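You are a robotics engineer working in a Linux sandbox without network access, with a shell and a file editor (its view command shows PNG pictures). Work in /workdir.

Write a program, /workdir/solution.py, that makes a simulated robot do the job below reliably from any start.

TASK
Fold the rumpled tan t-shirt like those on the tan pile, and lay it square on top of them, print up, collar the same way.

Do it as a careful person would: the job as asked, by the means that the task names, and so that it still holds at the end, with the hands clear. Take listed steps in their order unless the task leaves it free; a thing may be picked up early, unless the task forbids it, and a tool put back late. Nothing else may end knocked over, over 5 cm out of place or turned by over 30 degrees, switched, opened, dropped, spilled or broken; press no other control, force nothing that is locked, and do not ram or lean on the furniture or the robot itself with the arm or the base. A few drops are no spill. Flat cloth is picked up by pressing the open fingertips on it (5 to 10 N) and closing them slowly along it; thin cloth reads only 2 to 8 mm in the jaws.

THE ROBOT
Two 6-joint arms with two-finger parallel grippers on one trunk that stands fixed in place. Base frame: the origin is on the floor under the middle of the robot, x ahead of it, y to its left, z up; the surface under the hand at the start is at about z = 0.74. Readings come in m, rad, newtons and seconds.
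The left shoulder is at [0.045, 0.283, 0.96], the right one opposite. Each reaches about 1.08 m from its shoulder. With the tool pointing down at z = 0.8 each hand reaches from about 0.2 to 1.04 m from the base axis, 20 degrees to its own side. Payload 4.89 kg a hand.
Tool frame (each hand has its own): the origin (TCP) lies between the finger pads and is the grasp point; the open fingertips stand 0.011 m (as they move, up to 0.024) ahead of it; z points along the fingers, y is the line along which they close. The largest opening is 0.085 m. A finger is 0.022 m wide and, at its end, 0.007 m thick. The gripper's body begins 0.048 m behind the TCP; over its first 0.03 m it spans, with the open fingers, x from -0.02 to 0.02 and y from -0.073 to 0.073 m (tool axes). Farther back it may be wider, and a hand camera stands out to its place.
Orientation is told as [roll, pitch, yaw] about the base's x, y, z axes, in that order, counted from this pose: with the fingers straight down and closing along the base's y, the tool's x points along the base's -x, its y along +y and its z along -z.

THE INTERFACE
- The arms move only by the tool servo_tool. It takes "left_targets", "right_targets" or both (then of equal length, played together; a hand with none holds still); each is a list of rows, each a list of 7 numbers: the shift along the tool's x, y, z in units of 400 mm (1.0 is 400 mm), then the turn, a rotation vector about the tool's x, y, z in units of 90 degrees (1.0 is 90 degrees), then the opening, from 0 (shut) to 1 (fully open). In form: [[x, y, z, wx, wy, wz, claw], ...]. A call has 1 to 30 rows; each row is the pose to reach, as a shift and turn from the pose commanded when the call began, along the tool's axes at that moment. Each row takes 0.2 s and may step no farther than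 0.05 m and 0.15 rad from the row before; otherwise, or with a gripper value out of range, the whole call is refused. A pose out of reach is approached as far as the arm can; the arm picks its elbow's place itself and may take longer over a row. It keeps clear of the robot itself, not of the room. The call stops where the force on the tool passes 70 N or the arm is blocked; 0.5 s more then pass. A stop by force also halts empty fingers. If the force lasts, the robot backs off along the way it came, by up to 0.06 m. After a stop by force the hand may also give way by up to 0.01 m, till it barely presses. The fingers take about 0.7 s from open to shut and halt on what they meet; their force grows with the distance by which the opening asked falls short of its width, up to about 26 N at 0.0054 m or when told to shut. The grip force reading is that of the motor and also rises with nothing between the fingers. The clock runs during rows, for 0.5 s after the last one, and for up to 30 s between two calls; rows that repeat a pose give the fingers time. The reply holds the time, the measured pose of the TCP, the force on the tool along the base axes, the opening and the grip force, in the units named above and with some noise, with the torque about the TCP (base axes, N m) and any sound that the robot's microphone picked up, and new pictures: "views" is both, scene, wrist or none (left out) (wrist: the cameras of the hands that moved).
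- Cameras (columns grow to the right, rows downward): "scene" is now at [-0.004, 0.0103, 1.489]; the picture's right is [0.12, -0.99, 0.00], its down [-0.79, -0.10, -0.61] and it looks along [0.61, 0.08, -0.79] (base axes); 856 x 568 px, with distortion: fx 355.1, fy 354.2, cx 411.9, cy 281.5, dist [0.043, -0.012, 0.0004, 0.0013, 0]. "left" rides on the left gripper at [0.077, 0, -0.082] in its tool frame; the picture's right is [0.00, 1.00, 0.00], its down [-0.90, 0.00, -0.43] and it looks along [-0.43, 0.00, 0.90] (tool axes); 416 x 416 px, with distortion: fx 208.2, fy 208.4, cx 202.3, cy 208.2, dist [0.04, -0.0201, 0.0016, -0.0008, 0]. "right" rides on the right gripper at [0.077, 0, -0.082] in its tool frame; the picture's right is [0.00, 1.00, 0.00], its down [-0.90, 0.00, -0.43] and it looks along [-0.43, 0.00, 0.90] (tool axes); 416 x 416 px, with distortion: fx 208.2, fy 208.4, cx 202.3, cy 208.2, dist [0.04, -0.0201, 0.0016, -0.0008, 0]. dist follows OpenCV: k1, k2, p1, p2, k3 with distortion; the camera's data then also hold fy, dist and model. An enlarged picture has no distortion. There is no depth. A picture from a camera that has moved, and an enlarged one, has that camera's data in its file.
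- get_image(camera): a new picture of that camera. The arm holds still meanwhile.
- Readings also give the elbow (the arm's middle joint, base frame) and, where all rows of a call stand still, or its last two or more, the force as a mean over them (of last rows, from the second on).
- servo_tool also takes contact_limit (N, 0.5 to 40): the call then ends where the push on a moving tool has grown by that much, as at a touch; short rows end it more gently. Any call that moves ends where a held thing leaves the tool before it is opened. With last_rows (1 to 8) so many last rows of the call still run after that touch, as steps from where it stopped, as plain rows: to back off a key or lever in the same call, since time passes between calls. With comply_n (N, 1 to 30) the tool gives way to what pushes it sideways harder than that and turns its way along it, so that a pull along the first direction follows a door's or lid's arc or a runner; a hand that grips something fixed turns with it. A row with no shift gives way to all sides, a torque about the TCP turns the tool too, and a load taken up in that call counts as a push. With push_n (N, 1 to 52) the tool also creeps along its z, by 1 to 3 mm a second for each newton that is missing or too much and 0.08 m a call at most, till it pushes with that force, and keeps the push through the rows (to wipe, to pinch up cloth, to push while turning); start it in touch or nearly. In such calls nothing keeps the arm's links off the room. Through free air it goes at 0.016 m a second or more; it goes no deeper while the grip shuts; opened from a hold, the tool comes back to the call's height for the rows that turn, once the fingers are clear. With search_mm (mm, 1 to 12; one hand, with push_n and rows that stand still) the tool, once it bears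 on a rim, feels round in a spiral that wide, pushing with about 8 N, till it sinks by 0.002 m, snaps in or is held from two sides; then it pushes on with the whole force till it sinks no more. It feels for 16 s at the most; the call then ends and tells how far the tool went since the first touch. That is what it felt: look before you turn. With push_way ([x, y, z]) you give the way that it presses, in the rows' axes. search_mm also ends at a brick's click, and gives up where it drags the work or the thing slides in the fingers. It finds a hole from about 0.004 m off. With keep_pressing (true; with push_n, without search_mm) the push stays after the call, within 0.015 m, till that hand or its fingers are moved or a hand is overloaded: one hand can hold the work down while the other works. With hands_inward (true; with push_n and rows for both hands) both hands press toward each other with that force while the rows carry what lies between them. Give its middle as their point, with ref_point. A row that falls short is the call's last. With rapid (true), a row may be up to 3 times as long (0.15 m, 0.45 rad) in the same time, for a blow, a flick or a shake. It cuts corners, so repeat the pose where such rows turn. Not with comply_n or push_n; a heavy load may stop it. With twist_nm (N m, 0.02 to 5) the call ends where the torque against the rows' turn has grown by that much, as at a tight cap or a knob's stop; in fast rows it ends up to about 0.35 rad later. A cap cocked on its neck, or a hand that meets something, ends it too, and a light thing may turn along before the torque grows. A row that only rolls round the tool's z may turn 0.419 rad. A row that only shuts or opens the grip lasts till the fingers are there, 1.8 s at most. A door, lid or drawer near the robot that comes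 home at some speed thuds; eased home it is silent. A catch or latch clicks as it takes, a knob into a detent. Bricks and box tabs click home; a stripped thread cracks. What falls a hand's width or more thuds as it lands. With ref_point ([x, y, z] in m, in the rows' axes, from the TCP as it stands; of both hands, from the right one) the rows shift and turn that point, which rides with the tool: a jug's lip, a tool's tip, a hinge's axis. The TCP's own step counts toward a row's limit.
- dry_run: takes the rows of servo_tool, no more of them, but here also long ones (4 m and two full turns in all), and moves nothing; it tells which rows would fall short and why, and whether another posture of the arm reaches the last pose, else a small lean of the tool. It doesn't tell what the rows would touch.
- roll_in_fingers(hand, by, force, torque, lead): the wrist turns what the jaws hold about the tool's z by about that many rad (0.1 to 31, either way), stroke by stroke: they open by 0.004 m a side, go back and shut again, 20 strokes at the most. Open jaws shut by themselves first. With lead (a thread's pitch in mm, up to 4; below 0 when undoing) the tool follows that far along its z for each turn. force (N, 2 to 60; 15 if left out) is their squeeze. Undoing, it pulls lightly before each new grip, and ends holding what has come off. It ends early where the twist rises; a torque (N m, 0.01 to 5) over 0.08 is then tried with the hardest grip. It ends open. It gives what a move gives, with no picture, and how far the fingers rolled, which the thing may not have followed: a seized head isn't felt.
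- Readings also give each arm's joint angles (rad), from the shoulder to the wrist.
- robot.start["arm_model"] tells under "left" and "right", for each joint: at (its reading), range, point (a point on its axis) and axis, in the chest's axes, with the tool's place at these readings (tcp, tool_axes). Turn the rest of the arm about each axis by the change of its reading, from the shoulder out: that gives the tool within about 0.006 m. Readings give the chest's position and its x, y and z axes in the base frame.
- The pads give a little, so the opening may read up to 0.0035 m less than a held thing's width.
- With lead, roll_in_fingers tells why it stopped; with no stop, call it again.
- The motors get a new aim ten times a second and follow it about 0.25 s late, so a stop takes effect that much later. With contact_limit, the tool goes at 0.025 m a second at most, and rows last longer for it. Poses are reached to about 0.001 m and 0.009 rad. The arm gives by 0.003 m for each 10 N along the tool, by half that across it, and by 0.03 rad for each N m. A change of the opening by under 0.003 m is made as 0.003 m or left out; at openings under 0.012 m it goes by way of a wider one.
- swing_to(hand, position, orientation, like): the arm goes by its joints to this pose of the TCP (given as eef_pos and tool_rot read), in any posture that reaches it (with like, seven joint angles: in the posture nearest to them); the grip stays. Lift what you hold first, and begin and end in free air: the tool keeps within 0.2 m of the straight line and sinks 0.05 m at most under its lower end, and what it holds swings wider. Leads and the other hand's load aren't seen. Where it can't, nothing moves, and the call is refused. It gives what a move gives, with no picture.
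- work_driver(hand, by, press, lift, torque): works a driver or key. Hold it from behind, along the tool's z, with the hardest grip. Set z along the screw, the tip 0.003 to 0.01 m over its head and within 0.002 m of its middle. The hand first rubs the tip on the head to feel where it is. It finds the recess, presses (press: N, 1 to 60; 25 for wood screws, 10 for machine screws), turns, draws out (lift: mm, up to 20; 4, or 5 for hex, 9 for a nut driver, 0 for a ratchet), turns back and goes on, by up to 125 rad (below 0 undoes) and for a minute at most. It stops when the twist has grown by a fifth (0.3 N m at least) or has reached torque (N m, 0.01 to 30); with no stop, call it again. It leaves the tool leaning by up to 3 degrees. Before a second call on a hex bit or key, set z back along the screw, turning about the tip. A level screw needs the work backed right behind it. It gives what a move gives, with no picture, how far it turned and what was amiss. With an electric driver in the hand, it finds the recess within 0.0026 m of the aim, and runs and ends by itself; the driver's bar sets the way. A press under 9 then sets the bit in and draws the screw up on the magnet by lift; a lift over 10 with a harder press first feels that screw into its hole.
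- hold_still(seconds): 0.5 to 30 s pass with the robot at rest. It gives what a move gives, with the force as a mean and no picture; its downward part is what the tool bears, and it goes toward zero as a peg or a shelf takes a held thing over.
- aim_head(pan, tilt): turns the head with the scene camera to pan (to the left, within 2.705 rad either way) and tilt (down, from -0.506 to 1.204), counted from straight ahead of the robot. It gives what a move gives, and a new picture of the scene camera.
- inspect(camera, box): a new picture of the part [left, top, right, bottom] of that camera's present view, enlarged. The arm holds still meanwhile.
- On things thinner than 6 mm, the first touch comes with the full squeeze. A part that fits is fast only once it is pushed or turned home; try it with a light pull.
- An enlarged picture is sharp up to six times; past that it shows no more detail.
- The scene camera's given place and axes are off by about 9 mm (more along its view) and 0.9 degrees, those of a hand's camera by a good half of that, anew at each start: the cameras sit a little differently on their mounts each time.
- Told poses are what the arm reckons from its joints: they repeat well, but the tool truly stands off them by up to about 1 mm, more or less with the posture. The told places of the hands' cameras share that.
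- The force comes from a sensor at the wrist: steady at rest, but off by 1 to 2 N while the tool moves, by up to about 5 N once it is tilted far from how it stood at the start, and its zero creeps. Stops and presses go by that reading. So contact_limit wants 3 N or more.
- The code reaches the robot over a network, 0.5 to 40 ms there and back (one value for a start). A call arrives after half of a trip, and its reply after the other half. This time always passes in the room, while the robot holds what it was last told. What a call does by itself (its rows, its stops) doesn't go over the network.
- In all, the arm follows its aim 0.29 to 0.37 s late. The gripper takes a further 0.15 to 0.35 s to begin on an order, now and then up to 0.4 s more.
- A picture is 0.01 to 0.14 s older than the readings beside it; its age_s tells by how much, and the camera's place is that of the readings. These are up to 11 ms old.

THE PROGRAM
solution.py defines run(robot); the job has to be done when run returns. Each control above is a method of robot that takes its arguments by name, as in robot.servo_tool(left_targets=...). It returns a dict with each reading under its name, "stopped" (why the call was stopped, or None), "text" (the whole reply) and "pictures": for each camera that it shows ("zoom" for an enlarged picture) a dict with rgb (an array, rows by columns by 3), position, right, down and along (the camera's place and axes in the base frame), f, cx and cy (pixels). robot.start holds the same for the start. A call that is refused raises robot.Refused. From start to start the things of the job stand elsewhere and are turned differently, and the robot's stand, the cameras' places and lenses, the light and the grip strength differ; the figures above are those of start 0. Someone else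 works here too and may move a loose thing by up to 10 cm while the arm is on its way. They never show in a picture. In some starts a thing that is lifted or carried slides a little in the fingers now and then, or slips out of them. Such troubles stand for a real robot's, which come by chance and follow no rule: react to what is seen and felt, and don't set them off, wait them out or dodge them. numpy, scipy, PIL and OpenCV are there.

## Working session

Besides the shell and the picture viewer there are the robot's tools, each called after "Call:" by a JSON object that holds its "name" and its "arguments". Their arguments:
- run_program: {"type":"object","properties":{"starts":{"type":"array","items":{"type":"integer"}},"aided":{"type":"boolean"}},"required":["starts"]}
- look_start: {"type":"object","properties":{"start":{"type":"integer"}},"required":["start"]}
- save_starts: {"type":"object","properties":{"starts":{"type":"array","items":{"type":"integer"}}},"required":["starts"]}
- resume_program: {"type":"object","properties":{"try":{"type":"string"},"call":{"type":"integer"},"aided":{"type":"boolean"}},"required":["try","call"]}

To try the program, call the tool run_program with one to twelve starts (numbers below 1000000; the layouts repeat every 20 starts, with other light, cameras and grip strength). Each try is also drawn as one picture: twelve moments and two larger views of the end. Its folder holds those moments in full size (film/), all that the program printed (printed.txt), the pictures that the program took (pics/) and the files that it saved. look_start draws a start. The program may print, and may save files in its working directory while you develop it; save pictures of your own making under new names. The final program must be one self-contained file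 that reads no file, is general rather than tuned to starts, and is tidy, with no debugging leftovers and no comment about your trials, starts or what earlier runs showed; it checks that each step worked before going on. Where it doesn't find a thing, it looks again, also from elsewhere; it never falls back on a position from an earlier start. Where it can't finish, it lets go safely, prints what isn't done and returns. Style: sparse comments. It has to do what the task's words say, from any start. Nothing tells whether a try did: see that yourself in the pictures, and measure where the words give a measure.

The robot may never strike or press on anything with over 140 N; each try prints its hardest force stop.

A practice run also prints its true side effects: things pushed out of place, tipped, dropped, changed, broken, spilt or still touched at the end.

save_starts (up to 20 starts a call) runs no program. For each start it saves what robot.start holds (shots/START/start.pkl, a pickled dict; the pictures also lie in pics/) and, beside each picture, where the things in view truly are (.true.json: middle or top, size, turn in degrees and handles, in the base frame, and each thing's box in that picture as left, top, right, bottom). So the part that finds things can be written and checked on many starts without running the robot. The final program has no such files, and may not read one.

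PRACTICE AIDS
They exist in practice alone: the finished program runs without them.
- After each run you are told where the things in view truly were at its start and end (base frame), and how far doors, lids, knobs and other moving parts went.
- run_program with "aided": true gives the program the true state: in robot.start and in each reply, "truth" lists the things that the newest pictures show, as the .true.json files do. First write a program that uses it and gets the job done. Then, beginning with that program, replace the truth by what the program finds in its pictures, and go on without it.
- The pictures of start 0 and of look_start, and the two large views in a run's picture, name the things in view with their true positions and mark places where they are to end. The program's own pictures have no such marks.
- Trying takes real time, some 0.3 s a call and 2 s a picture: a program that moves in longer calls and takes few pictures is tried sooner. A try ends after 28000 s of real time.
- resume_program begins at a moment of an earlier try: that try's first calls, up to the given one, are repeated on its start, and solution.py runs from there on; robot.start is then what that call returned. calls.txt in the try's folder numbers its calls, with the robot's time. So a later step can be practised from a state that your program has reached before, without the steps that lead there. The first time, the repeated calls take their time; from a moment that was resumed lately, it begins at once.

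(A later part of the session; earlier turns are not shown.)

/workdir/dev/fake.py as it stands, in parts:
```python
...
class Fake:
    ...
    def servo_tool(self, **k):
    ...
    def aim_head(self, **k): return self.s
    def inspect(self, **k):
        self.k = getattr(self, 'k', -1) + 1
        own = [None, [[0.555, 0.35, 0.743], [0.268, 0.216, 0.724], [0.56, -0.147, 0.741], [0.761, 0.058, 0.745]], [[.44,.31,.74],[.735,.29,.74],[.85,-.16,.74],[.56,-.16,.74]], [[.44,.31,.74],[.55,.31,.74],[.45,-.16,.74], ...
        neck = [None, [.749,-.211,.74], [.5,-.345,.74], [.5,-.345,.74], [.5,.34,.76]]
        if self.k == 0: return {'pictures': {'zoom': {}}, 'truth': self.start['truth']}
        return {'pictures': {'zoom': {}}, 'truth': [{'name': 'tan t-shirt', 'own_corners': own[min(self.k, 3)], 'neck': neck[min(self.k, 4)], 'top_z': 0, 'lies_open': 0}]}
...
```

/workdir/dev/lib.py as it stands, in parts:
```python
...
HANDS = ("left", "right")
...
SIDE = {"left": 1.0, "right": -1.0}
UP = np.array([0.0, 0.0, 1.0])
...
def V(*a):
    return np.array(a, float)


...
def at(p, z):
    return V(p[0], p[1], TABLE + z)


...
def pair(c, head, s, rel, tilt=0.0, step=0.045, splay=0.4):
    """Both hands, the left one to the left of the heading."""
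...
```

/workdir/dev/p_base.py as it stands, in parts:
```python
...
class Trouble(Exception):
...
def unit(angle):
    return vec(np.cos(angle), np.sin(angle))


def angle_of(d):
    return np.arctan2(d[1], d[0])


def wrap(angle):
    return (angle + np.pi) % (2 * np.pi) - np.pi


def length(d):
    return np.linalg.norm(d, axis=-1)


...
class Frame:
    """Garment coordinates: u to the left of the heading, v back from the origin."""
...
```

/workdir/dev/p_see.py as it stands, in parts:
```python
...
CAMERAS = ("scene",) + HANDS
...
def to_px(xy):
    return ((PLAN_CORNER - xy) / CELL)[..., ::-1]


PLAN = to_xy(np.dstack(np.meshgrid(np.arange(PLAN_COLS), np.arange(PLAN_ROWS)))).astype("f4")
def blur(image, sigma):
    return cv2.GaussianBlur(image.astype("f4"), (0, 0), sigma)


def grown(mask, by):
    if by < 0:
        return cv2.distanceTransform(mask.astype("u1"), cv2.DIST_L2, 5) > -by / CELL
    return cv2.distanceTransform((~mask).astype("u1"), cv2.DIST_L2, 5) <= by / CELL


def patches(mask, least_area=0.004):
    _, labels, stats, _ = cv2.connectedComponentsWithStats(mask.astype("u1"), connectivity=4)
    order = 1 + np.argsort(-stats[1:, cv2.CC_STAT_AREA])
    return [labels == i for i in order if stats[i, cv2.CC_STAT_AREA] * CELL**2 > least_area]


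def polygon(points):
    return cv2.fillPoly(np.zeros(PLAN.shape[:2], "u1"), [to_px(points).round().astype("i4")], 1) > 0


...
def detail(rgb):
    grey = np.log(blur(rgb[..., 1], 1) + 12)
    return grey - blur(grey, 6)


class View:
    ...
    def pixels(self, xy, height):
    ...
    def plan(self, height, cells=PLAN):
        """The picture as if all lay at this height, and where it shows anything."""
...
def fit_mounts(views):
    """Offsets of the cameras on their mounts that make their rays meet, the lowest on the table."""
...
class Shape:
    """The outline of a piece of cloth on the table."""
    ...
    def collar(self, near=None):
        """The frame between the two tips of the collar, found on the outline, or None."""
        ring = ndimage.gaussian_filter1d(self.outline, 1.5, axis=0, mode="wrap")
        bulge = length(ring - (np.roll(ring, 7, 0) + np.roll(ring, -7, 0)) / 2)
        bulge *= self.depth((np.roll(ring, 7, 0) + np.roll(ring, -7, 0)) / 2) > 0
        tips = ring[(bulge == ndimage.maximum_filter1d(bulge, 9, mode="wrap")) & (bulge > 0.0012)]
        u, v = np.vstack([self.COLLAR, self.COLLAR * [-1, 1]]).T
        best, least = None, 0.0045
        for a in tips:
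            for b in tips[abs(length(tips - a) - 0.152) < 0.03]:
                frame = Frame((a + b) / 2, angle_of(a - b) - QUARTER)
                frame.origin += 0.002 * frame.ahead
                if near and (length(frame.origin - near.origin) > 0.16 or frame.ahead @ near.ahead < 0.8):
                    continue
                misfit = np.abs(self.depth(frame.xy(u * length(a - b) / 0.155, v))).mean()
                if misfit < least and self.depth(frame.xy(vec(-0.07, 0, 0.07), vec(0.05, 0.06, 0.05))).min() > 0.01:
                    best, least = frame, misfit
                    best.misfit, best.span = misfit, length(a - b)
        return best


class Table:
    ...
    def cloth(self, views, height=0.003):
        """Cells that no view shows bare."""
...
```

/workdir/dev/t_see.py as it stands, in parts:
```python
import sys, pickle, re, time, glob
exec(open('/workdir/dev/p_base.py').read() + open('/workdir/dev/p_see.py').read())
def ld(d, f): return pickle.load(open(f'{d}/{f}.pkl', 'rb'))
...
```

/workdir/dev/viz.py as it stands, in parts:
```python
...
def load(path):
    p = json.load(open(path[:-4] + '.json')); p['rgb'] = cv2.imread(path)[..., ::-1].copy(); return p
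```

View /workdir/pics/t.png

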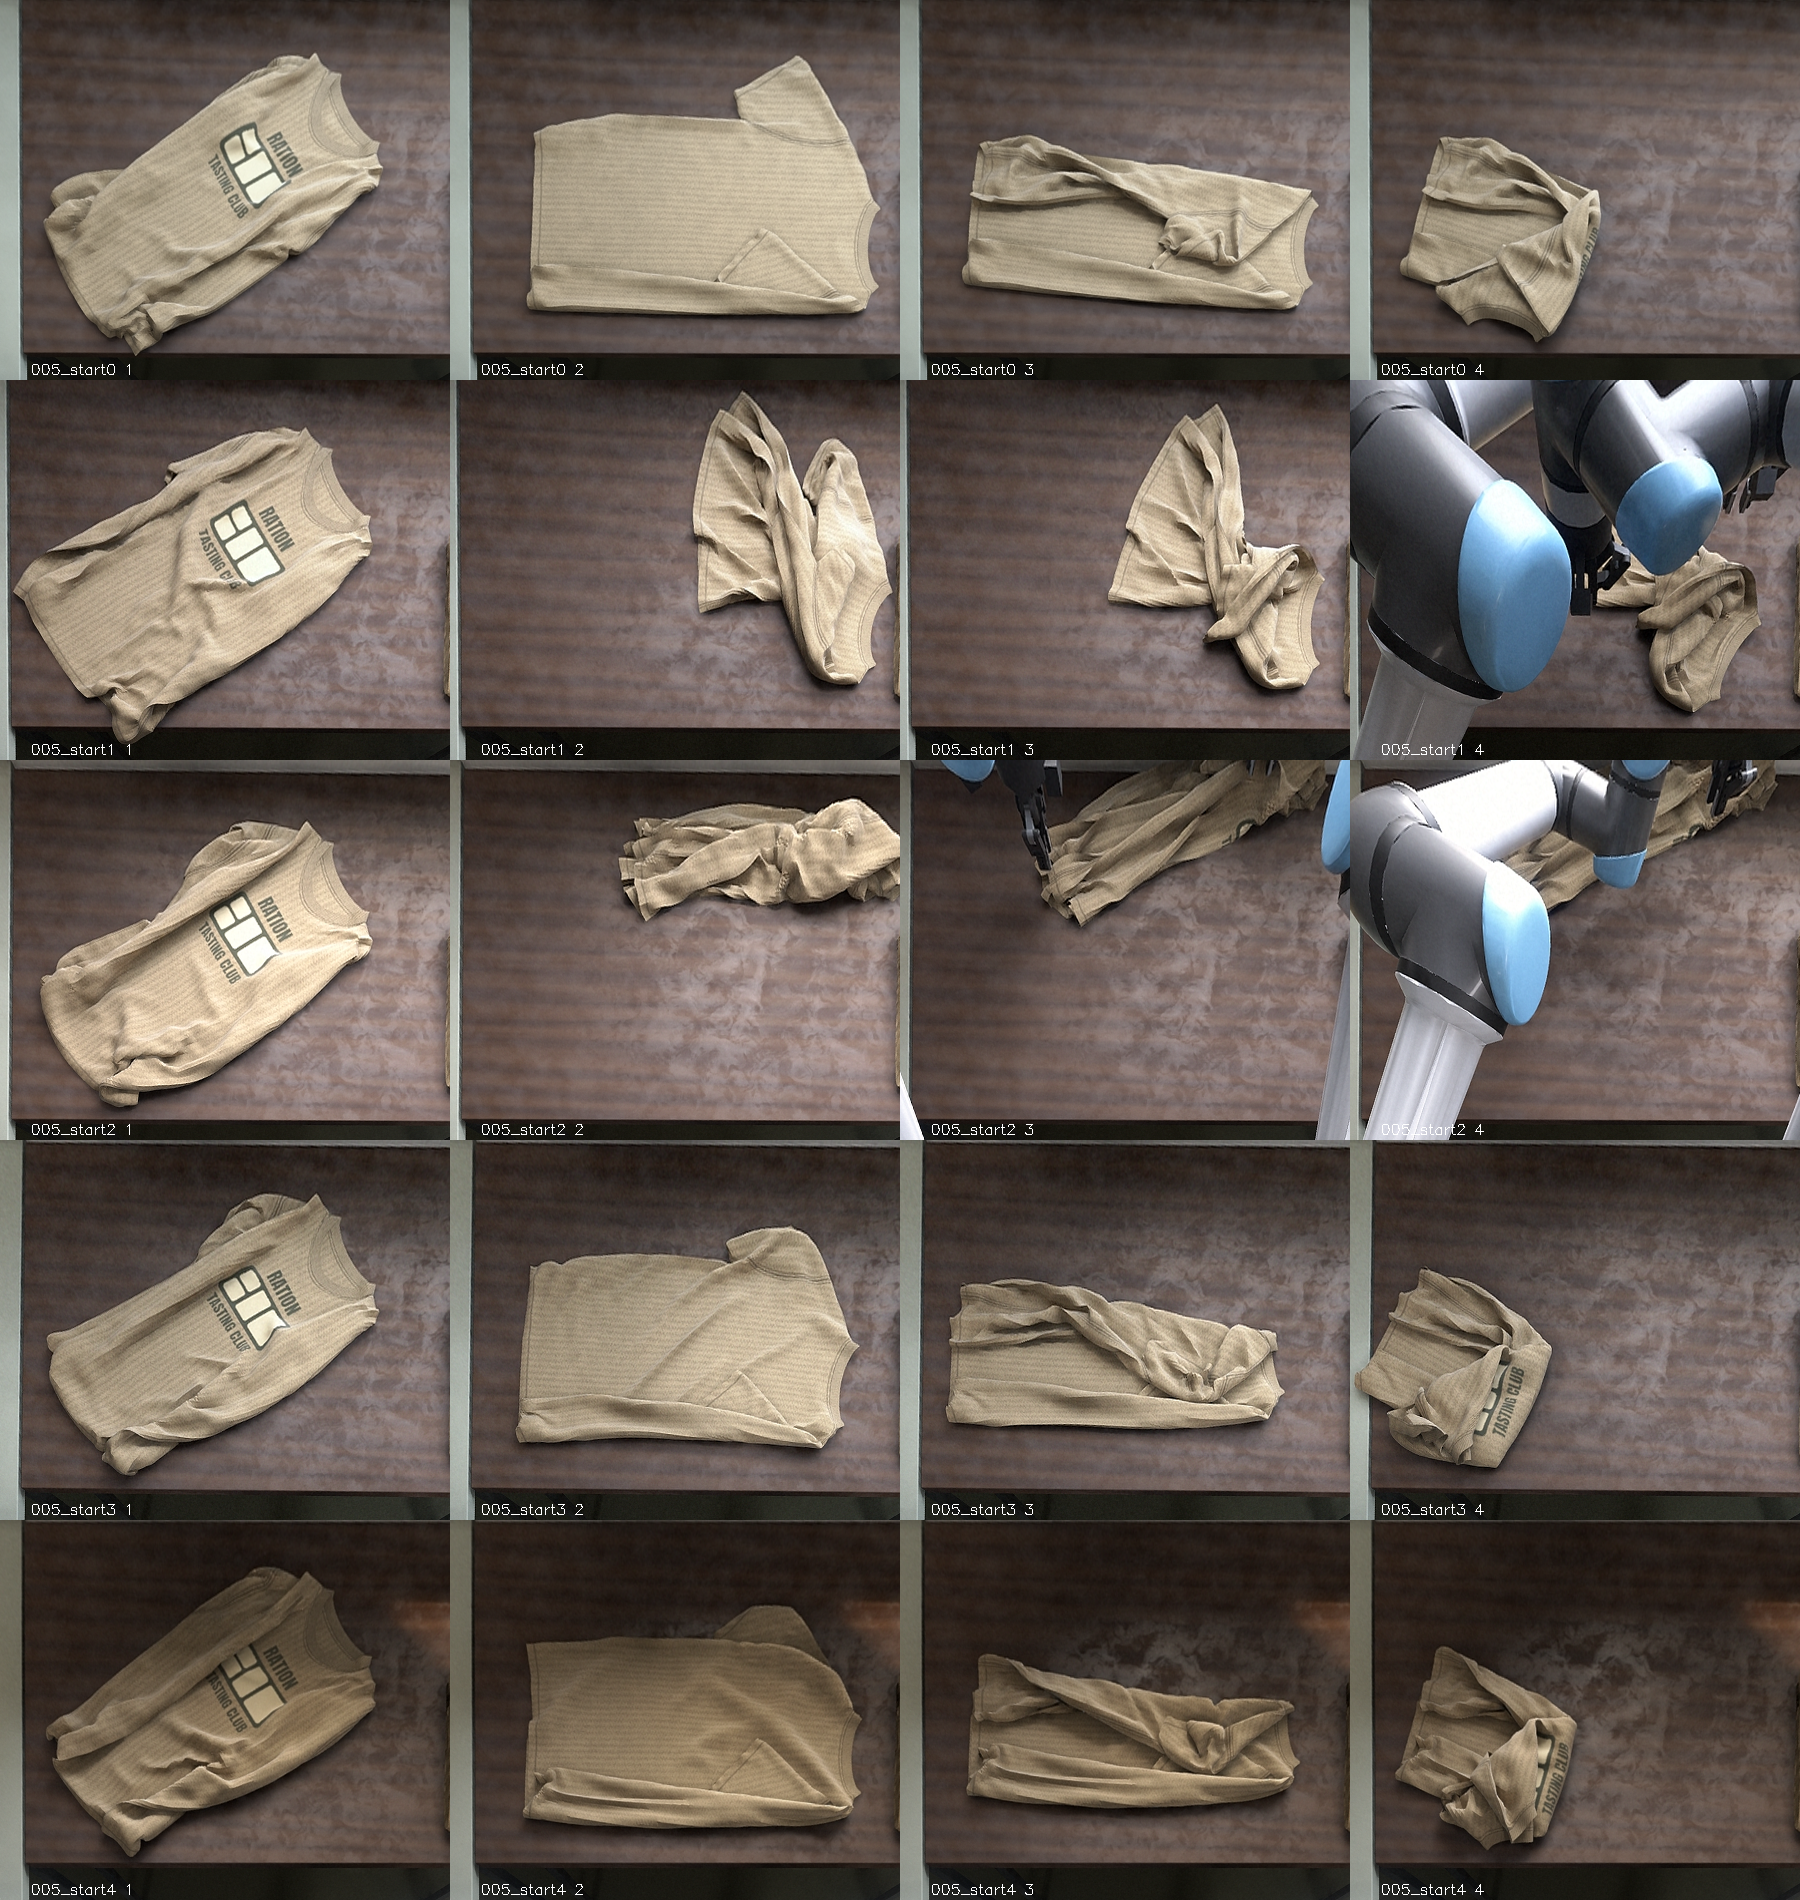

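```bash
cd /workdir; grep -h "stop=[A-Za-z]" runs/005_*/log.txt | cut -c1-250 | head -20; echo; for k in 0 1 2 3 4 8 13 15 16 17; do echo $k $(grep -E "^\[(shut|reshut|hang|fold)" runs/005_start$k/log.txt | sed -E 's/^\[([a-z0-9]+)\].* o=([0-9.]+) g=([0-9.]+) .* o=([0-9.]+) g=([0-9.]+).*/\1:\2,\4/' | sed 's/0\.00//g'); done; python - <<'E'
import pickle
for n in (0,5,12,19):
    s=pickle.load(open(f'shots/{n}/start.pkl','rb')); print({k:s[k] for k in s if 'chest' in k or 'head' in k})
print(list(s.keys()))
p=pickle.load(open('runs/005_start0/look_0.pkl','rb')); print({k:(v.shape if hasattr(v,'shape') else v) for k,v in p['scene'].items()})
E
head -c 1500 runs/005_start1/calls.txt; cat runs/005_start1/printed.txt | head -20
```

```text
[hang2] t=52.9 real=597 stop=stopped in row 5 (left hand): the held thing left the tool; the comman | l p=[0.5507, 0.3944, 0.9379] F=[0.2, 0.4, 1.0] o=0.0 g=11.3 | r p=[0.8312, -0.1523, 0.936] F=[0.0, 1.3, -0.9] o=0.0048 g=21.0
[hang5] t=118.7 real=1347 stop=stopped in row 1 (left hand): the arm was blocked (arm near the other  | l p=[0.6018, -0.2527, 0.8183] F=[-1.0, 0.4, 0.8] o=0.0 g=27.3 | r p=[0.4165, -0.0046, 0.8556] F=[-0.2, 0.2, 0.3] o=0.0 g=28.1
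[over5] t=119.3 real=1350 stop=stopped in row 1 (left hand): the arm was blocked (arm near the other  | l p=[0.6019, -0.2527, 0.8184] F=[-1.1, 0.5, 1.2] o=0.0 g=26.8 | r p=[0.4165, -0.0045, 0.8557] F=[-0.4, 0.5, 0.3] o=0.0 g=28.4
[laid5] t=120.6 real=1356 stop=stopped in row 4 (left hand): the arm was blocked (arm near the other  | l p=[0.5751, -0.2765, 0.8503] F=[-0.4, -0.6, 0.4] o=0.0 g=27.1 | r p=[0.4124, -0.0884, 0.8822] F=[0.0, -0.2, 0.4] o=0.0 g=28.4
[5] t=123.1 real=1362 stop=stopped in row 4 (left hand): the arm was blocked (arm near the other  | l p=[0.5753, -0.2717, 0.9121] F=[-1.5, -0.1, 0.8] o=0.0339 g=0.0 | r p=[0.4127, -0.0867, 0.9428] F=[0.8, -0.1, 0.0] o=0.0339 g=0.0
[shut5] t=123.7 real=1561 stop=stopped in row 3 (left hand): the force on the tool passed its limit a | l p=[0.3829, 0.3093, 0.7658] F=[-0.5, 0.4, 5.5] o=0.0211 g=1.4 | r p=[0.6152, 0.309, 0.7706] F=[-2.2, -0.4, 5.2] o=0.0023 g=38.6
[laid2] t=64.9 real=899 stop=stopped in row 4 (left hand): the force on the tool passed its limit a | l p=[0.7622, 0.3312, 1.2156] F=[-0.3, -3.2, -0.5] o=0.0024 g=8.6 | r p=[0.8332, -0.2996, 1.2135] F=[-0.1, 3.1, 0.9] o=0.0044 g=20.1
[fold3] t=91.1 real=1388 stop=stopped in row 4 (right hand): the force on the tool passed its limit  | l p=[0.7207, -0.0446, 0.7662] F=[-3.4, -0.1, 4.4] o=0.0027 g=20.1 | r p=[0.8988, -0.2959, 0.7851] F=[20.7, -0.2, -19.7] o=0.0075 g=17.7
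[3] t=94.4 real=1460 stop=stopped in row 3 (right hand): the force on the tool passed its limit  | l p=[0.7196, -0.045, 0.8098] F=[1.5, -0.7, -3.5] o=0.0255 g=0.0 | r p=[0.8969, -0.2973, 0.8291] F=[0.3, -1.3, -2.3] o=0.0255 g=0.0
[shut5] t=118.7 real=1481 stop=stopped in row 1 (left hand): the force on the tool passed its limit a | l p=[0.378, 0.2638, 0.764] F=[0.6, 0.4, 0.0] o=0.0 g=17.5 | r p=[0.6247, 0.2657, 0.7709] F=[0.3, 0.1, 2.8] o=0.004 g=21.5
[laid2] t=72.5 real=1056 stop=stopped in row 5 (left hand): the held thing left the tool; the comman | l p=[0.6953, 0.333, 1.1467] F=[-0.5, 0.4, -0.7] o=0.0 g=19.0 | r p=[0.7725, -0.3011, 1.146] F=[0.2, -0.3, -0.4] o=0.0048 g=2.9
[fold3] t=93.2 real=1336 stop=stopped in row 7 (right hand): the force on the tool passed its limit  | l p=[0.7359, 0.1609, 0.7778] F=[0.8, -3.3, 4.3] o=0.0044 g=22.6 | r p=[0.8916, -0.224, 0.7859] F=[-1.9, 5.7, -3.2] o=0.004 g=23.1
[3] t=97.1 real=1395 stop=stopped in row 3 (right hand): the force on the tool passed its limit  | l p=[0.7352, 0.1613, 0.8224] F=[-1.0, 0.7, 0.1] o=0.0253 g=0.1 | r p=[0.8931, -0.2271, 0.8316] F=[0.5, -0.7, -5.1] o=0.0253 g=0.0
[shut4] t=98.6 real=1298 stop=stopped in row 1 (left hand): the held thing left the tool; the comman | l p=[0.6745, -0.2112, 0.7636] F=[-0.8, -0.6, 1.4] o=0.0 g=14.9 | r p=[0.4385, -0.2106, 0.7673] F=[0.1, 0.0, 2.1] o=0.0063 g=11.5

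0 shut1:35,41 reshut:35,32 hang:35,29 shut2:64,61 reshut:41,49 hang2:41,49 shut3:55,35 reshut:23,32 fold3:23,32 shut4:0.0,43 reshut:0.0,35 shut5:52,52 hang5:49,52
1 shut1:36,36 hang:31,31 shut2:87,48 hang2:0.0,48 shut3:0.0,39 fold3:0.0,39 shut4:0.0,64 shut5:0.0,0.0 hang5:0.0,0.0
2 shut1:4,44 reshut:4,44 hang:35,44 shut2:44,53 reshut:24,48 hang2:24,48 shut3:44,4 fold3:44,4 shut4:33,0.0 shut5:0.0,0.0 hang5:0.0,0.0
3 shut1:39,36 hang:36,36 shut2:33,57 hang2:27,48 shut3:36,6 reshut:24,6 fold3:24,6 shut4:0.0,63 reshut:0.0,63 shut5:81,48 hang5:63,45
4 shut1:43,4 hang:36,36 shut2:32,36 hang2:32,32 shut3:24,32 fold3:19,32 shut4:0.0,32 shut5:48,6 hang5:43,53
8 shut1:36,44 reshut:36,44 hang:32,4 shut2:36,44 reshut:28,44 hang2:24,4 shut3:44,36 fold3:4,32 shut4:0.0,32 reshut:0.0,32 shut5:36,36 hang5:36,36
13 shut1:5,4 reshut:33,33 hang:33,33 shut2:4,69 reshut:4,4 hang2:36,4 shut3:23,36 fold3:23,36 shut4:0.0,43 shut5:0.0211,23 hang5:4,23
15 shut1:53,39 hang:48,36 shut2:48,48 hang2:45,45 shut3:28,36 fold3:25,36 shut4:0.0,48 shut5:0.0179,56 hang5:39,48
16 shut1:54,37 reshut:41,37 hang:37,37 shut2:71,48 reshut:71,61 hang2:65,44 shut3:37,82 reshut:27,82 fold3:27,75 shut4:14,0.0 shut5:0.0,0.0 hang5:0.0,0.0
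17 shut1:4,35 hang:35,33 shut2:64,59 reshut:48,48 hang2:48,48 shut3:4,33 fold3:35,33 shut4:0.0,0.0 shut5:0.0,4 hang5:0.0,35
{'chest position': [0.0, 0.0001, 0.9601], 'chest axes': [[1.0, -0.0004, 0.0], [0.0004, 1.0, 0.0], [0.0, 0.0, 1.0]], 'head pan, tilt': [0.126, 0.913]}
{'chest position': [0.0001, -0.0, 0.96], 'chest axes': [[1.0, -0.0004, 0.0], [0.0004, 1.0, 0.0], [0.0, 0.0, 1.0]], 'head pan, tilt': [-0.236, 0.92]}
{'chest position': [0.0, -0.0, 0.9599], 'chest axes': [[1.0, -0.0004, 0.0], [0.0004, 1.0, 0.0], [0.0, 0.0, 1.0]], 'head pan, tilt': [0.239, 0.892]}
{'chest position': [0.0, -0.0, 0.96], 'chest axes': [[1.0, -0.0004, 0.0], [0.0004, 1.0, 0.0], [0.0, 0.0, 1.0]], 'head pan, tilt': [-0.093, 0.824]}
['stopped', 'text', 'time_s', 'left_eef_pos', 'left_tool_rot', 'left_ft_force', 'left_ft_torque', 'left_opening', 'left_grip_force', 'left_joint angles', 'left_elbow', 'right_eef_pos', 'right_tool_rot', 'right_ft_force', 'right_ft_torque', 'right_opening', 'right_grip_force', 'right_joint angles', 'right_elbow', 'chest position', 'chest axes', 'head pan, tilt', 'pictures', 'arm_model']
{'position': (3,), 'right': (3,), 'down': (3,), 'along': (3,), 'f': 536.1, 'cx': 399.1, 'cy': 257.5, 'age_s': 0.024, 'rgb': (569, 856, 3)}
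1 1.3 s aim_head
2 3.0 s servo_tool
3 3.0 s inspect
4 6.0 s servo_tool
5 8.9 s servo_tool
6 13.2 s servo_tool
7 16.3 s servo_tool
8 17.6 s servo_tool
9 18.9 s servo_tool
10 20.4 s servo_tool
11 25.9 s servo_tool
12 27.5 s servo_tool
13 32.9 s servo_tool
14 34.2 s servo_tool
15 38.2 s servo_tool
16 38.2 s inspect
17 41.6 s servo_tool
18 42.9 s servo_tool
19 44.2 s servo_tool
20 45.5 s servo_tool
21 51.2 s servo_tool
22 52.9 s servo_tool
23 58.5 s servo_tool
24 60.4 s servo_tool
25 61.7 s servo_tool
26 65.4 s servo_tool
27 65.4 s inspect
28 68.8 s servo_tool
29 70.1 s servo_tool
30 71.4 s servo_tool
31 72.7 s servo_tool
32 78.4 s servo_tool
33 83.7 s servo_tool
34 85.9 s servo_tool
35 89.6 s servo_tool
36 89.6 s inspect
37 94.5 s servo_tool
38 96.8 s servo_tool
39 98.1 s servo_tool
40 99.3 s servo_tool
41 100.6 s servo_tool
42 103.5 s servo_tool
43 104.8 s servo_tool
44 106.1 s servo_tool
45 109.0 s servo_tool
46 109.0 s inspect
47 110.6 s servo_tool
48 111.2 s servo_tool
49 112.5 s servo_tool
50 113.8 s servo_tool
51 115.1 s servo_tool
52 116.4 s servo_tool
53 118.1 s servo_tool
54 118.7 s servo_tool
55 119.3 s servo_tool
56 120.6 s servo_tool
57 121.9 s servo_tool
58 123.1 s servo_tool
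59 123.1 s inspect
1 1 0.015 across 0.28 ridge True 0.0
```

```bash
cd /workdir; cat > dev/p_move.py <<'E'


# Moving: paths are laid out for the fingertips, and the tool leans where the reach asks for it.

ARM_BASE = {hand: vec(0.06, 0.42 * SIDE[hand], 0.96) for hand in HANDS}
FINGERTIP = 0.023
FULL_OPENING = 0.085
LONGEST_STRETCH = 0.785


class Interrupted(Trouble):
    pass


def flat(xy):
    return vec(xy[0], xy[1], 0)


def turned(axes, about, angle):
    return Rotation.from_rotvec(about / length(about) * angle).as_matrix() @ axes


def down(yaw):
    """Fingers down, closing across the direction yaw."""
    return turned(np.diag([-1.0, 1.0, -1.0]), UP, yaw)


def closing_along(direction, usual_yaw):
    return down(usual_yaw + wrap(2 * (angle_of(direction) - QUARTER - usual_yaw)) / 2)


def turn_between(a, b):
    return Rotation.from_matrix(a.T @ b).as_rotvec()


def blend(a, b, t):
    return a[0] + t * (b[0] - a[0]), a[1] @ Rotation.from_rotvec(t * turn_between(a[1], b[1])).as_matrix()


def stretch(hand, tip, axes):
    """The distance that upper arm and forearm have to span."""
    wrist = tip - (0.242 + FINGERTIP) * axes[:, 2] - ARM_BASE[hand]
    sideways = flat(unit(angle_of(wrist) + QUARTER + SIDE[hand] * np.arcsin(0.134 / max(length(wrist[:2]), 0.14))))
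    offset = np.cross(axes[:, 2], sideways)
    wrist = wrist - 0.1 * offset / length(offset)
    return length(wrist - (wrist @ sideways) * sideways)


def within_reach(hand, tip, axes, about=None, limit=LONGEST_STRETCH):
    if about is None:
        about, angles = np.cross(tip - ARM_BASE[hand], UP), np.arange(0, 1.9, 0.02)
    else:
        angles = sorted(np.arange(-0.8, 0.81, 0.02), key=abs)
    tried = []
    for angle in angles:
        leaning = turned(axes, about, angle)
        tried.append((stretch(hand, tip, leaning), leaning))
        if tried[-1][0] <= limit:
            break
    return min(tried, key=lambda pair: pair[0])[1]


class Arms:
    def __init__(self, robot):
        self.robot, self.now = robot, robot.start
        self.opening = {hand: FULL_OPENING for hand in HANDS}

    def pose(self, hand):
        axes = Rotation.from_euler("xyz", self.now[hand + "_tool_rot"]).as_matrix() @ down(0)
        return self.now[hand + "_eef_pos"] + FINGERTIP * axes[:, 2], axes

    def tip(self, hand):
        return self.pose(hand)[0]

    def gap(self, hand):
        return self.now[hand + "_opening"]

    def force(self, hand):
        return np.array(self.now[hand + "_ft_force"])

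    def play(self, rows, **options):
        """rows: for each step of time, the poses (fingertip, axes) of the hands that move."""
        for first in range(0, len(rows), 30):
            targets = {}
            for hand in rows[0]:
                tip, axes = self.pose(hand)
                targets[hand + "_targets"] = [
                    np.r_[(p - tip - FINGERTIP * (a - axes)[:, 2]) @ axes / 0.4, turn_between(axes, a) / QUARTER,
                          self.opening[hand] / FULL_OPENING].tolist()
                    for p, a in (row[hand] for row in rows[first:first + 30])]
            self.now = self.robot.servo_tool(**targets, **options)
            if self.now["stopped"]:
                raise Interrupted(self.now["stopped"])

    def move(self, *keys, step=0.043, limit=LONGEST_STRETCH, rest=0, **options):
        """Goes through the keys; each gives a hand a pose, or a fingertip place alone."""
        aim = {hand: self.pose(hand) for hand in HANDS if any(hand in key for key in keys)}
        path, steps = [aim], [0.0]
        for key in keys:
            begin, aim = aim, dict(aim)
            for hand, goal in key.items():
                aim[hand] = goal if isinstance(goal, tuple) else (goal, aim[hand][1])
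            parts = 2 + int(max(length(aim[h][0] - begin[h][0]) for h in aim) / 0.03)
            for t in np.arange(1, parts + 1) / parts:
                poses = {hand: blend(begin[hand], aim[hand], t) for hand in aim}
                poses = {hand: (tip, within_reach(hand, tip, axes, limit=limit)) for hand, (tip, axes) in poses.items()}
                steps.append(steps[-1] + 1e-6 + max(
                    max(length(poses[h][0] - path[-1][h][0]) / step, length(turn_between(poses[h][1], path[-1][h][1])) / 0.13)
                    for h in aim))
                path.append(poses)
        rows = []
        for x in np.interp(np.linspace(0, steps[-1], 2 + int(steps[-1]))[1:], steps, range(len(steps))):
            i = min(int(x), len(path) - 2)
            rows.append({hand: blend(path[i][hand], path[i + 1][hand], x - i) for hand in aim})
        self.play(rows + rows[-1:] * rest, **options)

    def stay(self, hands, rows=1, **options):
        self.play([{hand: self.pose(hand) for hand in hands}] * rows, **options)

    def grip(self, hands, opening, **options):
        self.opening.update({hand: opening for hand in hands})
        self.stay(hands, **options)

    def hover(self, spots, opening, height=0.07):
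        self.opening.update({hand: opening for hand in spots})
        self.move({hand: (at(xy, height), within_reach(hand, at(xy, 0), axes, axes[:, 1], LONGEST_STRETCH - 0.002))
                   for hand, (xy, axes) in spots.items()})

    def pinch(self, hands, force=8, thickness=0.004, slide=None):
        """From a hover: presses the open fingertips on the cloth and shuts them along it."""
        free = {hand: self.force(hand)[2] for hand in hands}
        self.move({hand: at(self.tip(hand), thickness + 0.011 * abs(self.pose(hand)[1][2, 0])) for hand in hands}, step=0.014)
        for _ in range(4):
            self.stay(hands, 3, push_n=force)
            if all(self.force(hand)[2] - free[hand] > force - 2.5 for hand in hands):
                break
        if slide:
            self.move({hand: self.tip(hand) + flat(slide[hand]) for hand in hands}, step=0.005, push_n=force)
        self.grip(hands, 0, push_n=force)

    def let_go(self, hands=HANDS, opening=0.025, sweep=None):
        self.grip(hands, opening)
        clear = {hand: self.tip(hand) + (sweep[hand] if sweep else 0) for hand in hands}
        self.move(clear, {hand: clear[hand] - 0.03 * self.pose(hand)[1][:, 2] + 0.06 * UP for hand in hands}, step=0.025)
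E
cat > dev/p_job.py <<'E'


# The job.

WIDTH, LENGTH = 0.28, 0.36


def wrist_camera_over(xy, height, yaw):
    """The pose in which a hand's camera has this place amid the part of its picture above the fingers."""
    axes = turned(down(yaw), flat(unit(yaw + QUARTER)), 0.7)
    return at(xy, height) - axes @ vec(0.077, 0, -0.082 - FINGERTIP), axes


def printed(rgb, region):
    """The cells of a region that are much lighter or darker than the cloth."""
    grey = blur(rgb[..., 1], 1)
    ratio = grey / np.median(grey[region])
    return region & ((ratio < 0.55) | (ratio > 1.3))


class Job:
    def __init__(self, robot):
        self.robot, self.arms = robot, Arms(robot)
        self.mounts = {camera: np.zeros(6) for camera in CAMERAS}
        self.pile = None

    def scene(self):
        picture = self.robot.inspect(camera="scene", box=self.box)["pictures"]["zoom"]
        return View("scene", picture, self.mounts["scene"])

    def views_from(self, poses):
        self.arms.move(poses, views="wrist")
        return [View(hand, self.arms.now["pictures"][hand], self.mounts[hand]) for hand in poses]

    def survey(self):
        picture = self.robot.aim_head(pan=-0.12, tilt=0.92)["pictures"]["scene"]
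        cols, rows = View("scene", picture, np.zeros(6)).pixels(vec((0.25, -0.8), (0.25, 0.55), (1.1, -0.8), (1.1, 0.55)), 0)
        size = vec(*picture["rgb"].shape[1::-1]) - 1
        self.box = np.clip([(cols.min(), rows.min()), (cols.max(), rows.max())], 0, size).astype(int).ravel().tolist()
        views = self.views_from({hand: (vec(0.5, 0.28 * SIDE[hand], 1.13), down(0)) for hand in HANDS})
        views.insert(0, self.scene())
        for left, right in (((0.62, 0.12, 1.0, -1.3), (0.55, -0.25, 1.0, 1.3)), ((0.62, 0.15, 1.05, -2.7), (0.6, -0.5, 1.05, 2.2))):
            views += self.views_from({"left": (vec(*left[:3]), down(left[3])), "right": (vec(*right[:3]), down(right[3]))})
        views += self.views_from({"left": wrist_camera_over((0.62, 0.1), 0.36, -0.8), "right": wrist_camera_over((0.55, -0.5), 0.36, 0.8)})
        self.mounts = fit_mounts(views)
        self.table = Table(views[0])
        self.find_pile(views)

    def find_pile(self, views):
        blocks = patches(grown(grown(self.table.cloth(views, 0.02), -0.04), 0.04), 0.05)
        if not blocks:
            raise Trouble("the pile is not in sight")
        block = max(blocks, key=lambda b: b.sum() / np.prod(cv2.minAreaRect(np.argwhere(b).astype("f4"))[1]))
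        middle = PLAN[block].mean(0, dtype=float)
        above = self.views_from({"right": wrist_camera_over(middle, 0.42, 0)})[0]
        self.pile = Pile(self.table, above, views, middle)

    def look(self):
        table = self.table
        x = table.near + 0.42
        self.views = self.views_from({"left": wrist_camera_over((x, table.left - 0.2), 0.46, -1.0),
                                      "right": wrist_camera_over((x, table.left - 0.7), 0.46, 1.0)})
        self.views.insert(0, self.scene())
        pieces = patches(table.cloth(self.views) & ~grown(self.pile.mask, 0.03), 0.02)
        if not pieces:
            raise Trouble("the shirt is not in sight")
        self.shirt = Shape(pieces[0])
        return self.shirt

    def collar(self, near=None):
        collar = self.shirt.collar(near)
        if not collar:
            raise Trouble("the collar is not in sight")
        return collar

    def take(self, spots, opening=0.035, **options):
        self.arms.hover(spots, opening)
        self.arms.pinch(list(spots), **options)
        if min(self.arms.gap(hand) for hand in spots) < 0.0012:
            raise Trouble("a pinch caught no cloth")

    def shoulder(self, collar, u, usual_yaw):
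        inner, middle, outer = (self.shirt.edge(collar.xy(u + d, 0.1), collar.ahead) for d in (-0.015, 0, 0.015))
        return middle - 0.019 * collar.ahead, closing_along(outer - inner, usual_yaw)

    def spread(self):
        """Lifts the shirt by its shoulders and lays it out at full length, print up."""
        table, collar = self.table, self.collar()
        spots = {"left": self.shoulder(collar, V["u1"], collar.heading), "right": self.shoulder(collar, -0.13, collar.heading)}
        self.take(spots, 0.04)
        held = {hand: collar.uv(xy) for hand, (xy, _) in spots.items()}
        yaws = {hand: wrap(angle_of(axes[:, 1]) - QUARTER - collar.heading) for hand, (_, axes) in spots.items()}

        def key(xy, height, heading, slope, tilt):
            frame, poses = Frame(xy, heading), {}
            for hand, (u, v) in held.items():
                lower = v - held["right"][1]
                tip = at(frame.xy(u - 0.008 * SIDE[hand], lower * np.cos(slope)), height - lower * np.sin(slope))
                poses[hand] = tip, turned(down(heading + yaws[hand]), flat(frame.left), -tilt)
            return poses

        goal = Frame(vec(table.near + 0.38, table.left - 0.72), np.radians(-68))
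        begin = collar.xy(0, held["right"][1])
        ways = [(begin, 0.08, collar.heading, 0.3, 0.15),
                (goal.xy(0.07, 0.4), 0.36, (collar.heading + goal.heading) / 2, QUARTER, 0.4),
                (goal.xy(0, 0.6), 0.68, goal.heading, QUARTER, 0.5)]
        self.arms.move(*through(key, ways))
        ways = [(goal.xy(0, 0.57), 0.62, goal.heading, QUARTER, 0.5),
                (goal.xy(0, 0.09), 0.09, goal.heading, 0.9, 0.4),
                (goal.origin, 0.016, goal.heading, 0, 0.2)]
        self.arms.move(*through(key, ways))
        self.arms.let_go()
        return Frame(goal.xy(0, -held["right"][1]), goal.heading)

    def tauten(self):
        """Draws the left hand away until the cloth between the hands just pulls."""
        arms = self.arms
        way = arms.tip("left") - arms.tip("right")
        way /= length(way)
        arms.stay(HANDS, 3)
        slack = (arms.force("right") - arms.force("left")) @ way / 2
        for _ in range(8):
            arms.move({"left": arms.tip("left") + 0.01 * way}, rest=2)
            if (arms.force("right") - arms.force("left")) @ way / 2 - slack > V["pull"]:
                break
        return length(arms.tip("left") - arms.tip("right"))

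    def hem_corner(self, frame, side, inset, back):
        """A place by the hem's corner, so far inside the side edge and the hem."""
        corner = self.shirt.corner(side * frame.left - frame.ahead)
        hem = self.shirt.edge(corner - 0.03 * side * frame.left, -frame.ahead)
        return self.shirt.edge(hem + back * frame.ahead, side * frame.left) - inset * side * frame.left

    def turn_over(self, expected):
        """Hangs the shirt from one side and lays it print down, with that side folded in."""
        arms, table, collar = self.arms, self.table, self.collar(expected)
        body = Frame(collar.origin, expected.heading)
        u = WIDTH / 2 + 0.003
        shoulder = self.shoulder(collar, u, body.heading)[0]
        hem = self.hem_corner(body, 1, V["in2"], 0.02)
        self.take({"left": (hem, down(body.heading)), "right": (shoulder, down(body.heading))})
        span, flap = min(length(hem - shoulder), 0.63) - 0.035, 0.095 - V["in2"]
        goal = Frame(vec(table.near + 0.225, table.left - 0.8), -QUARTER)

        def key(x, height, skew=flap):
            y = goal.origin[1] + 0.056
            return {"left": (at((x - skew, y + np.sqrt(span**2 - skew**2)), height), down(-QUARTER)),
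                    "right": (at((x, y), height), down(-QUARTER))}

        way, top, end = (hem - shoulder) / length(hem - shoulder), table.far - 0.09, goal.origin[0] - u + 0.01
        arms.move({"left": at(shoulder + span * way, 0.1), "right": at(shoulder, 0.1)}, key(top - 0.1, 0.42, 0.12), key(top, 0.55))
        span = self.tauten()
        laid = key(end, 0.016, flap - 0.013)
        laid["left"] = laid["left"][0] + 0.025 * UP
        arms.move(key(top - 0.1, 0.47), key(end + 0.065, 0.06), laid)
        crease, y = goal.origin[0] - WIDTH / 2, laid["left"][1] - 0.003
        arms.move({"left": at((crease, y), flap - 0.015)}, {"left": at((crease + flap - 0.024, y), 0.02)}, step=0.025)
        arms.let_go()
        return goal

    def side_line(self, frame, side, stations):
        """u of the side edge as a straight line in v."""
        return np.polyfit(stations, [frame.uv(self.shirt.edge(frame.xy(0, v), side * frame.left))[0] for v in stations], 1)

    def fold_side(self, expected):
        shirt, collar = self.shirt, self.collar(expected)
        frame = Frame(collar.origin, expected.heading)
        slant, _ = self.side_line(frame, -1, np.arange(0.1, 0.63, 0.04))
        frame = Frame(collar.origin, expected.heading + np.arctan(slant))
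        near = np.polyval(self.side_line(frame, -1, np.arange(0.1, 0.63, 0.04)), 0.2)
        crease = np.clip(-near, near + WIDTH - 0.006, near + WIDTH + 0.01)
        if V["hem3"] == "u":
            hem = self.hem_corner(frame, 1, V["in3"], 0.02), down(frame.heading)
        else:
            hem = self.hem_corner(frame, 1, 0.012, 0.03), down(frame.heading + QUARTER)
        tip = shirt.corner(frame.left + 0.3 * frame.ahead)
        if V["sleeve"] == "tip":
            sleeve = self.shoulder(frame, frame.uv(tip)[0] - 0.028, frame.heading)
        elif V["sleeve"] == "cuff":
            sleeve = shirt.edge(tip - 0.035 * frame.ahead, frame.left) - 0.026 * frame.left, down(frame.heading)
        else:
            sleeve = self.shoulder(frame, min(frame.uv(tip)[0] - 0.028, 0.27), frame.heading)
        spots = {"left": hem, "right": (sleeve[0], closing_along(sleeve[1][:, 1], -1.0))}
        self.take(spots)
        keys = [{} for _ in range(8)]
        for hand, (xy, axes) in spots.items():
            u, v = frame.uv(xy)
            loose = u - crease - 0.0175 * abs(axes[:2, 1] @ frame.left) - 0.007
            for key, angle in zip(keys, np.linspace(0, np.pi, 9)[1:]):
                across = crease + np.cos(angle) * (u - crease if angle < QUARTER else loose)
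                key[hand] = at(frame.xy(across, v), V["arc3"] * loose * np.sin(angle) + 0.022 * min(1, angle)), axes
        self.arms.move(*keys, step=0.03)
        self.arms.let_go()
        return frame

    def strip(self, expected, stations):
        """The frame along the middle of the folded shirt, from its collar."""
        frame = Frame(self.collar(expected).origin, expected.heading)
        slant, u = (self.side_line(frame, 1, stations) + self.side_line(frame, -1, stations)) / 2
        return Frame(frame.xy(u, 0), frame.heading + np.arctan(slant))

    def fold_hem(self, expected):
        frame = self.strip(expected, np.arange(0.1, 0.63, 0.04))
        spots = {hand: (self.hem_corner(frame, SIDE[hand], V["in4"], 0.03), down(frame.heading + QUARTER)) for hand in HANDS}
        spots["right"] = spots["right"][0], turned(spots["right"][1], flat(frame.ahead), 0.3)
        self.take(spots, 0.04, thickness=0.006)
        begin = {hand: frame.uv(xy) for hand, (xy, _) in spots.items()}
        end = V["v4"] + 0.045
        keys = []
        for angle in np.linspace(0, np.pi, 9)[1:]:
            t = (1 - np.cos(angle)) / 2
            keys.append({hand: (at(frame.xy(u + t * (SIDE[hand] * (WIDTH / 2 - V["in4"]) - u), v + t * (end - v)),
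                                   V["arc4"] * np.sin(angle) + 0.03 * min(1, angle)), spots[hand][1])
                         for hand, (u, v) in begin.items()})
        self.arms.move(*keys, step=0.035)
        self.arms.let_go(opening=0.02, sweep={hand: flat(V["sweep4"] * frame.ahead) for hand in HANDS})
        return frame

    def stack(self, expected):
        """Takes all layers beside the collar, turns the shirt print up and lays it on the pile."""
        arms, pile = self.arms, self.pile
        frame = self.strip(expected, np.arange(0.08, 0.32, 0.03))
        opening, v = V["open5"], V["v5"]
        spots, slide = {}, {}
        for hand in HANDS:
            outward = -SIDE[hand] * frame.left
            edge = self.shirt.edge(frame.xy(0, v), outward)
            spots[hand] = (edge - (opening / 2 - 0.008) * outward,
                           turned(down(frame.heading + (0 if hand == "left" else np.pi)), np.cross(UP, flat(outward)), V["tilt5"]))
            slide[hand] = -(opening / 2 - 0.003) * outward
        self.take(spots, opening, force=V["f5"], thickness=0.008, slide=slide)
        begin = (arms.tip("left") + arms.tip("right"))[:2] / 2
        half = length(arms.tip("left") - arms.tip("right")) / 2 - 0.003
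        hang = LENGTH - v

        def key(xy, height, heading, roll, tilt):
            travel, poses = Frame(xy, heading), {}
            for hand in HANDS:
                axes = down(heading + (np.pi if hand == "left" else 0) + SIDE[hand] * roll)
                poses[hand] = at(travel.xy(SIDE[hand] * half, 0), height), turned(axes, flat(travel.ahead), -SIDE[hand] * tilt)
            return poses

        top, heading = pile.frame, frame.heading + np.pi
        ways = [(begin, 0.03, heading, 0, V["tilt5"]),
                (frame.xy(0, 0.18), 0.2, heading - 0.4, 0.8, 0.5),
                (frame.xy(0, 0.22), hang + 0.05, heading / 2 - 0.3, QUARTER, 0.6),
                (top.xy(0.3, LENGTH - 0.05), hang + pile.height + 0.06, top.heading, QUARTER + 0.4, 0.7),
                (top.xy(0, LENGTH - 0.005), hang + pile.height + 0.04, top.heading, QUARTER + 0.6, 0.7)]
        arms.move(*through(key, ways), limit=0.8)
        ways = [(top.xy(0, LENGTH), hang + pile.height, top.heading, QUARTER + 0.6, 0.7),
                (top.xy(0, v + 0.05), pile.height + 0.07, top.heading, np.pi, 0.7),
                (top.xy(0, v), pile.height + 0.025, top.heading, np.pi, 0.7)]
        arms.move(*through(key, ways), step=0.03, limit=0.805)
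        arms.let_go(opening=0.03, sweep={hand: flat(0.05 * SIDE[hand] * top.left) + 0.005 * UP for hand in HANDS})


def through(key, ways, parts=5):
    keys = [key(*ways[0])]
    for a, b in zip(ways, ways[1:]):
        keys += [key(*(x + t * (y - x) for x, y in zip(a, b))) for t in np.arange(1, parts + 1) / parts]
    return keys
E
cat > dev/p_pile.py <<'E'


class Pile:
    """The pile as seen from above: its height, its outline, and the frame at the collar of a shirt laid on it."""

    def __init__(self, table, above, others, middle):
        row, col = to_px(middle).round().astype(int)[::-1]
        cells = PLAN[row - 70:row + 70, col - 60:col + 60]

        def likeness(height):
            model = detail(above.plan(height, cells)[0])
            plans = [view.plan(height, cells) for view in others]
            return sum(np.corrcoef(model.ravel(), detail(rgb).ravel())[0, 1] for rgb, seen in plans if seen.all())

        self.height = max(np.arange(0.01, 0.1, 0.002), key=likeness)
        core = grown(table.cloth([above], self.height - 0.01), -0.04)
        self.mask = grown(min(patches(core), key=lambda p: length(PLAN[p].mean(0) - middle)), 0.04)
        centre, size, angle = cv2.minAreaRect(PLAN[self.mask])
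        heading = np.radians(angle) + QUARTER * (size[1] > size[0])
        ink = printed(above.plan(self.height)[0], grown(self.mask, -0.04))
        if (PLAN[ink].mean(0) - centre) @ unit(heading) > 0:
            heading += np.pi
        self.size = sorted(size)
        self.frame = Frame(centre + LENGTH / 2 * unit(heading), wrap(heading))
        self.mask = polygon(cv2.boxPoints((centre, size, angle)))
E
python - <<'E'
import re
s=open('/workdir/dev/p_see.py').read()
s=s.replace("                    best.misfit, best.span = misfit, length(a - b)\n","").replace("best, least = None, 0.0045","best, least = None, 0.007 if near else 0.005")
open('/workdir/dev/p_see.py','w').write(s)
E
python - <<'E'
import pickle
print({n:pickle.load(open(f'/workdir/shots/{n}/start.pkl','rb'))['left_eef_pos'][0] for n in range(20)})
E
```

```text
{0: 0.5077, 1: 0.6649, 2: 0.5792, 3: 0.5861, 4: 0.5961, 5: 0.5382, 6: 0.5582, 7: 0.5989, 8: 0.5277, 9: 0.5854, 10: 0.5611, 11: 0.5457, 12: 0.6034, 13: 0.6743, 14: 0.6708, 15: 0.5381, 16: 0.6681, 17: 0.5246, 18: 0.5241, 19: 0.6138}
```

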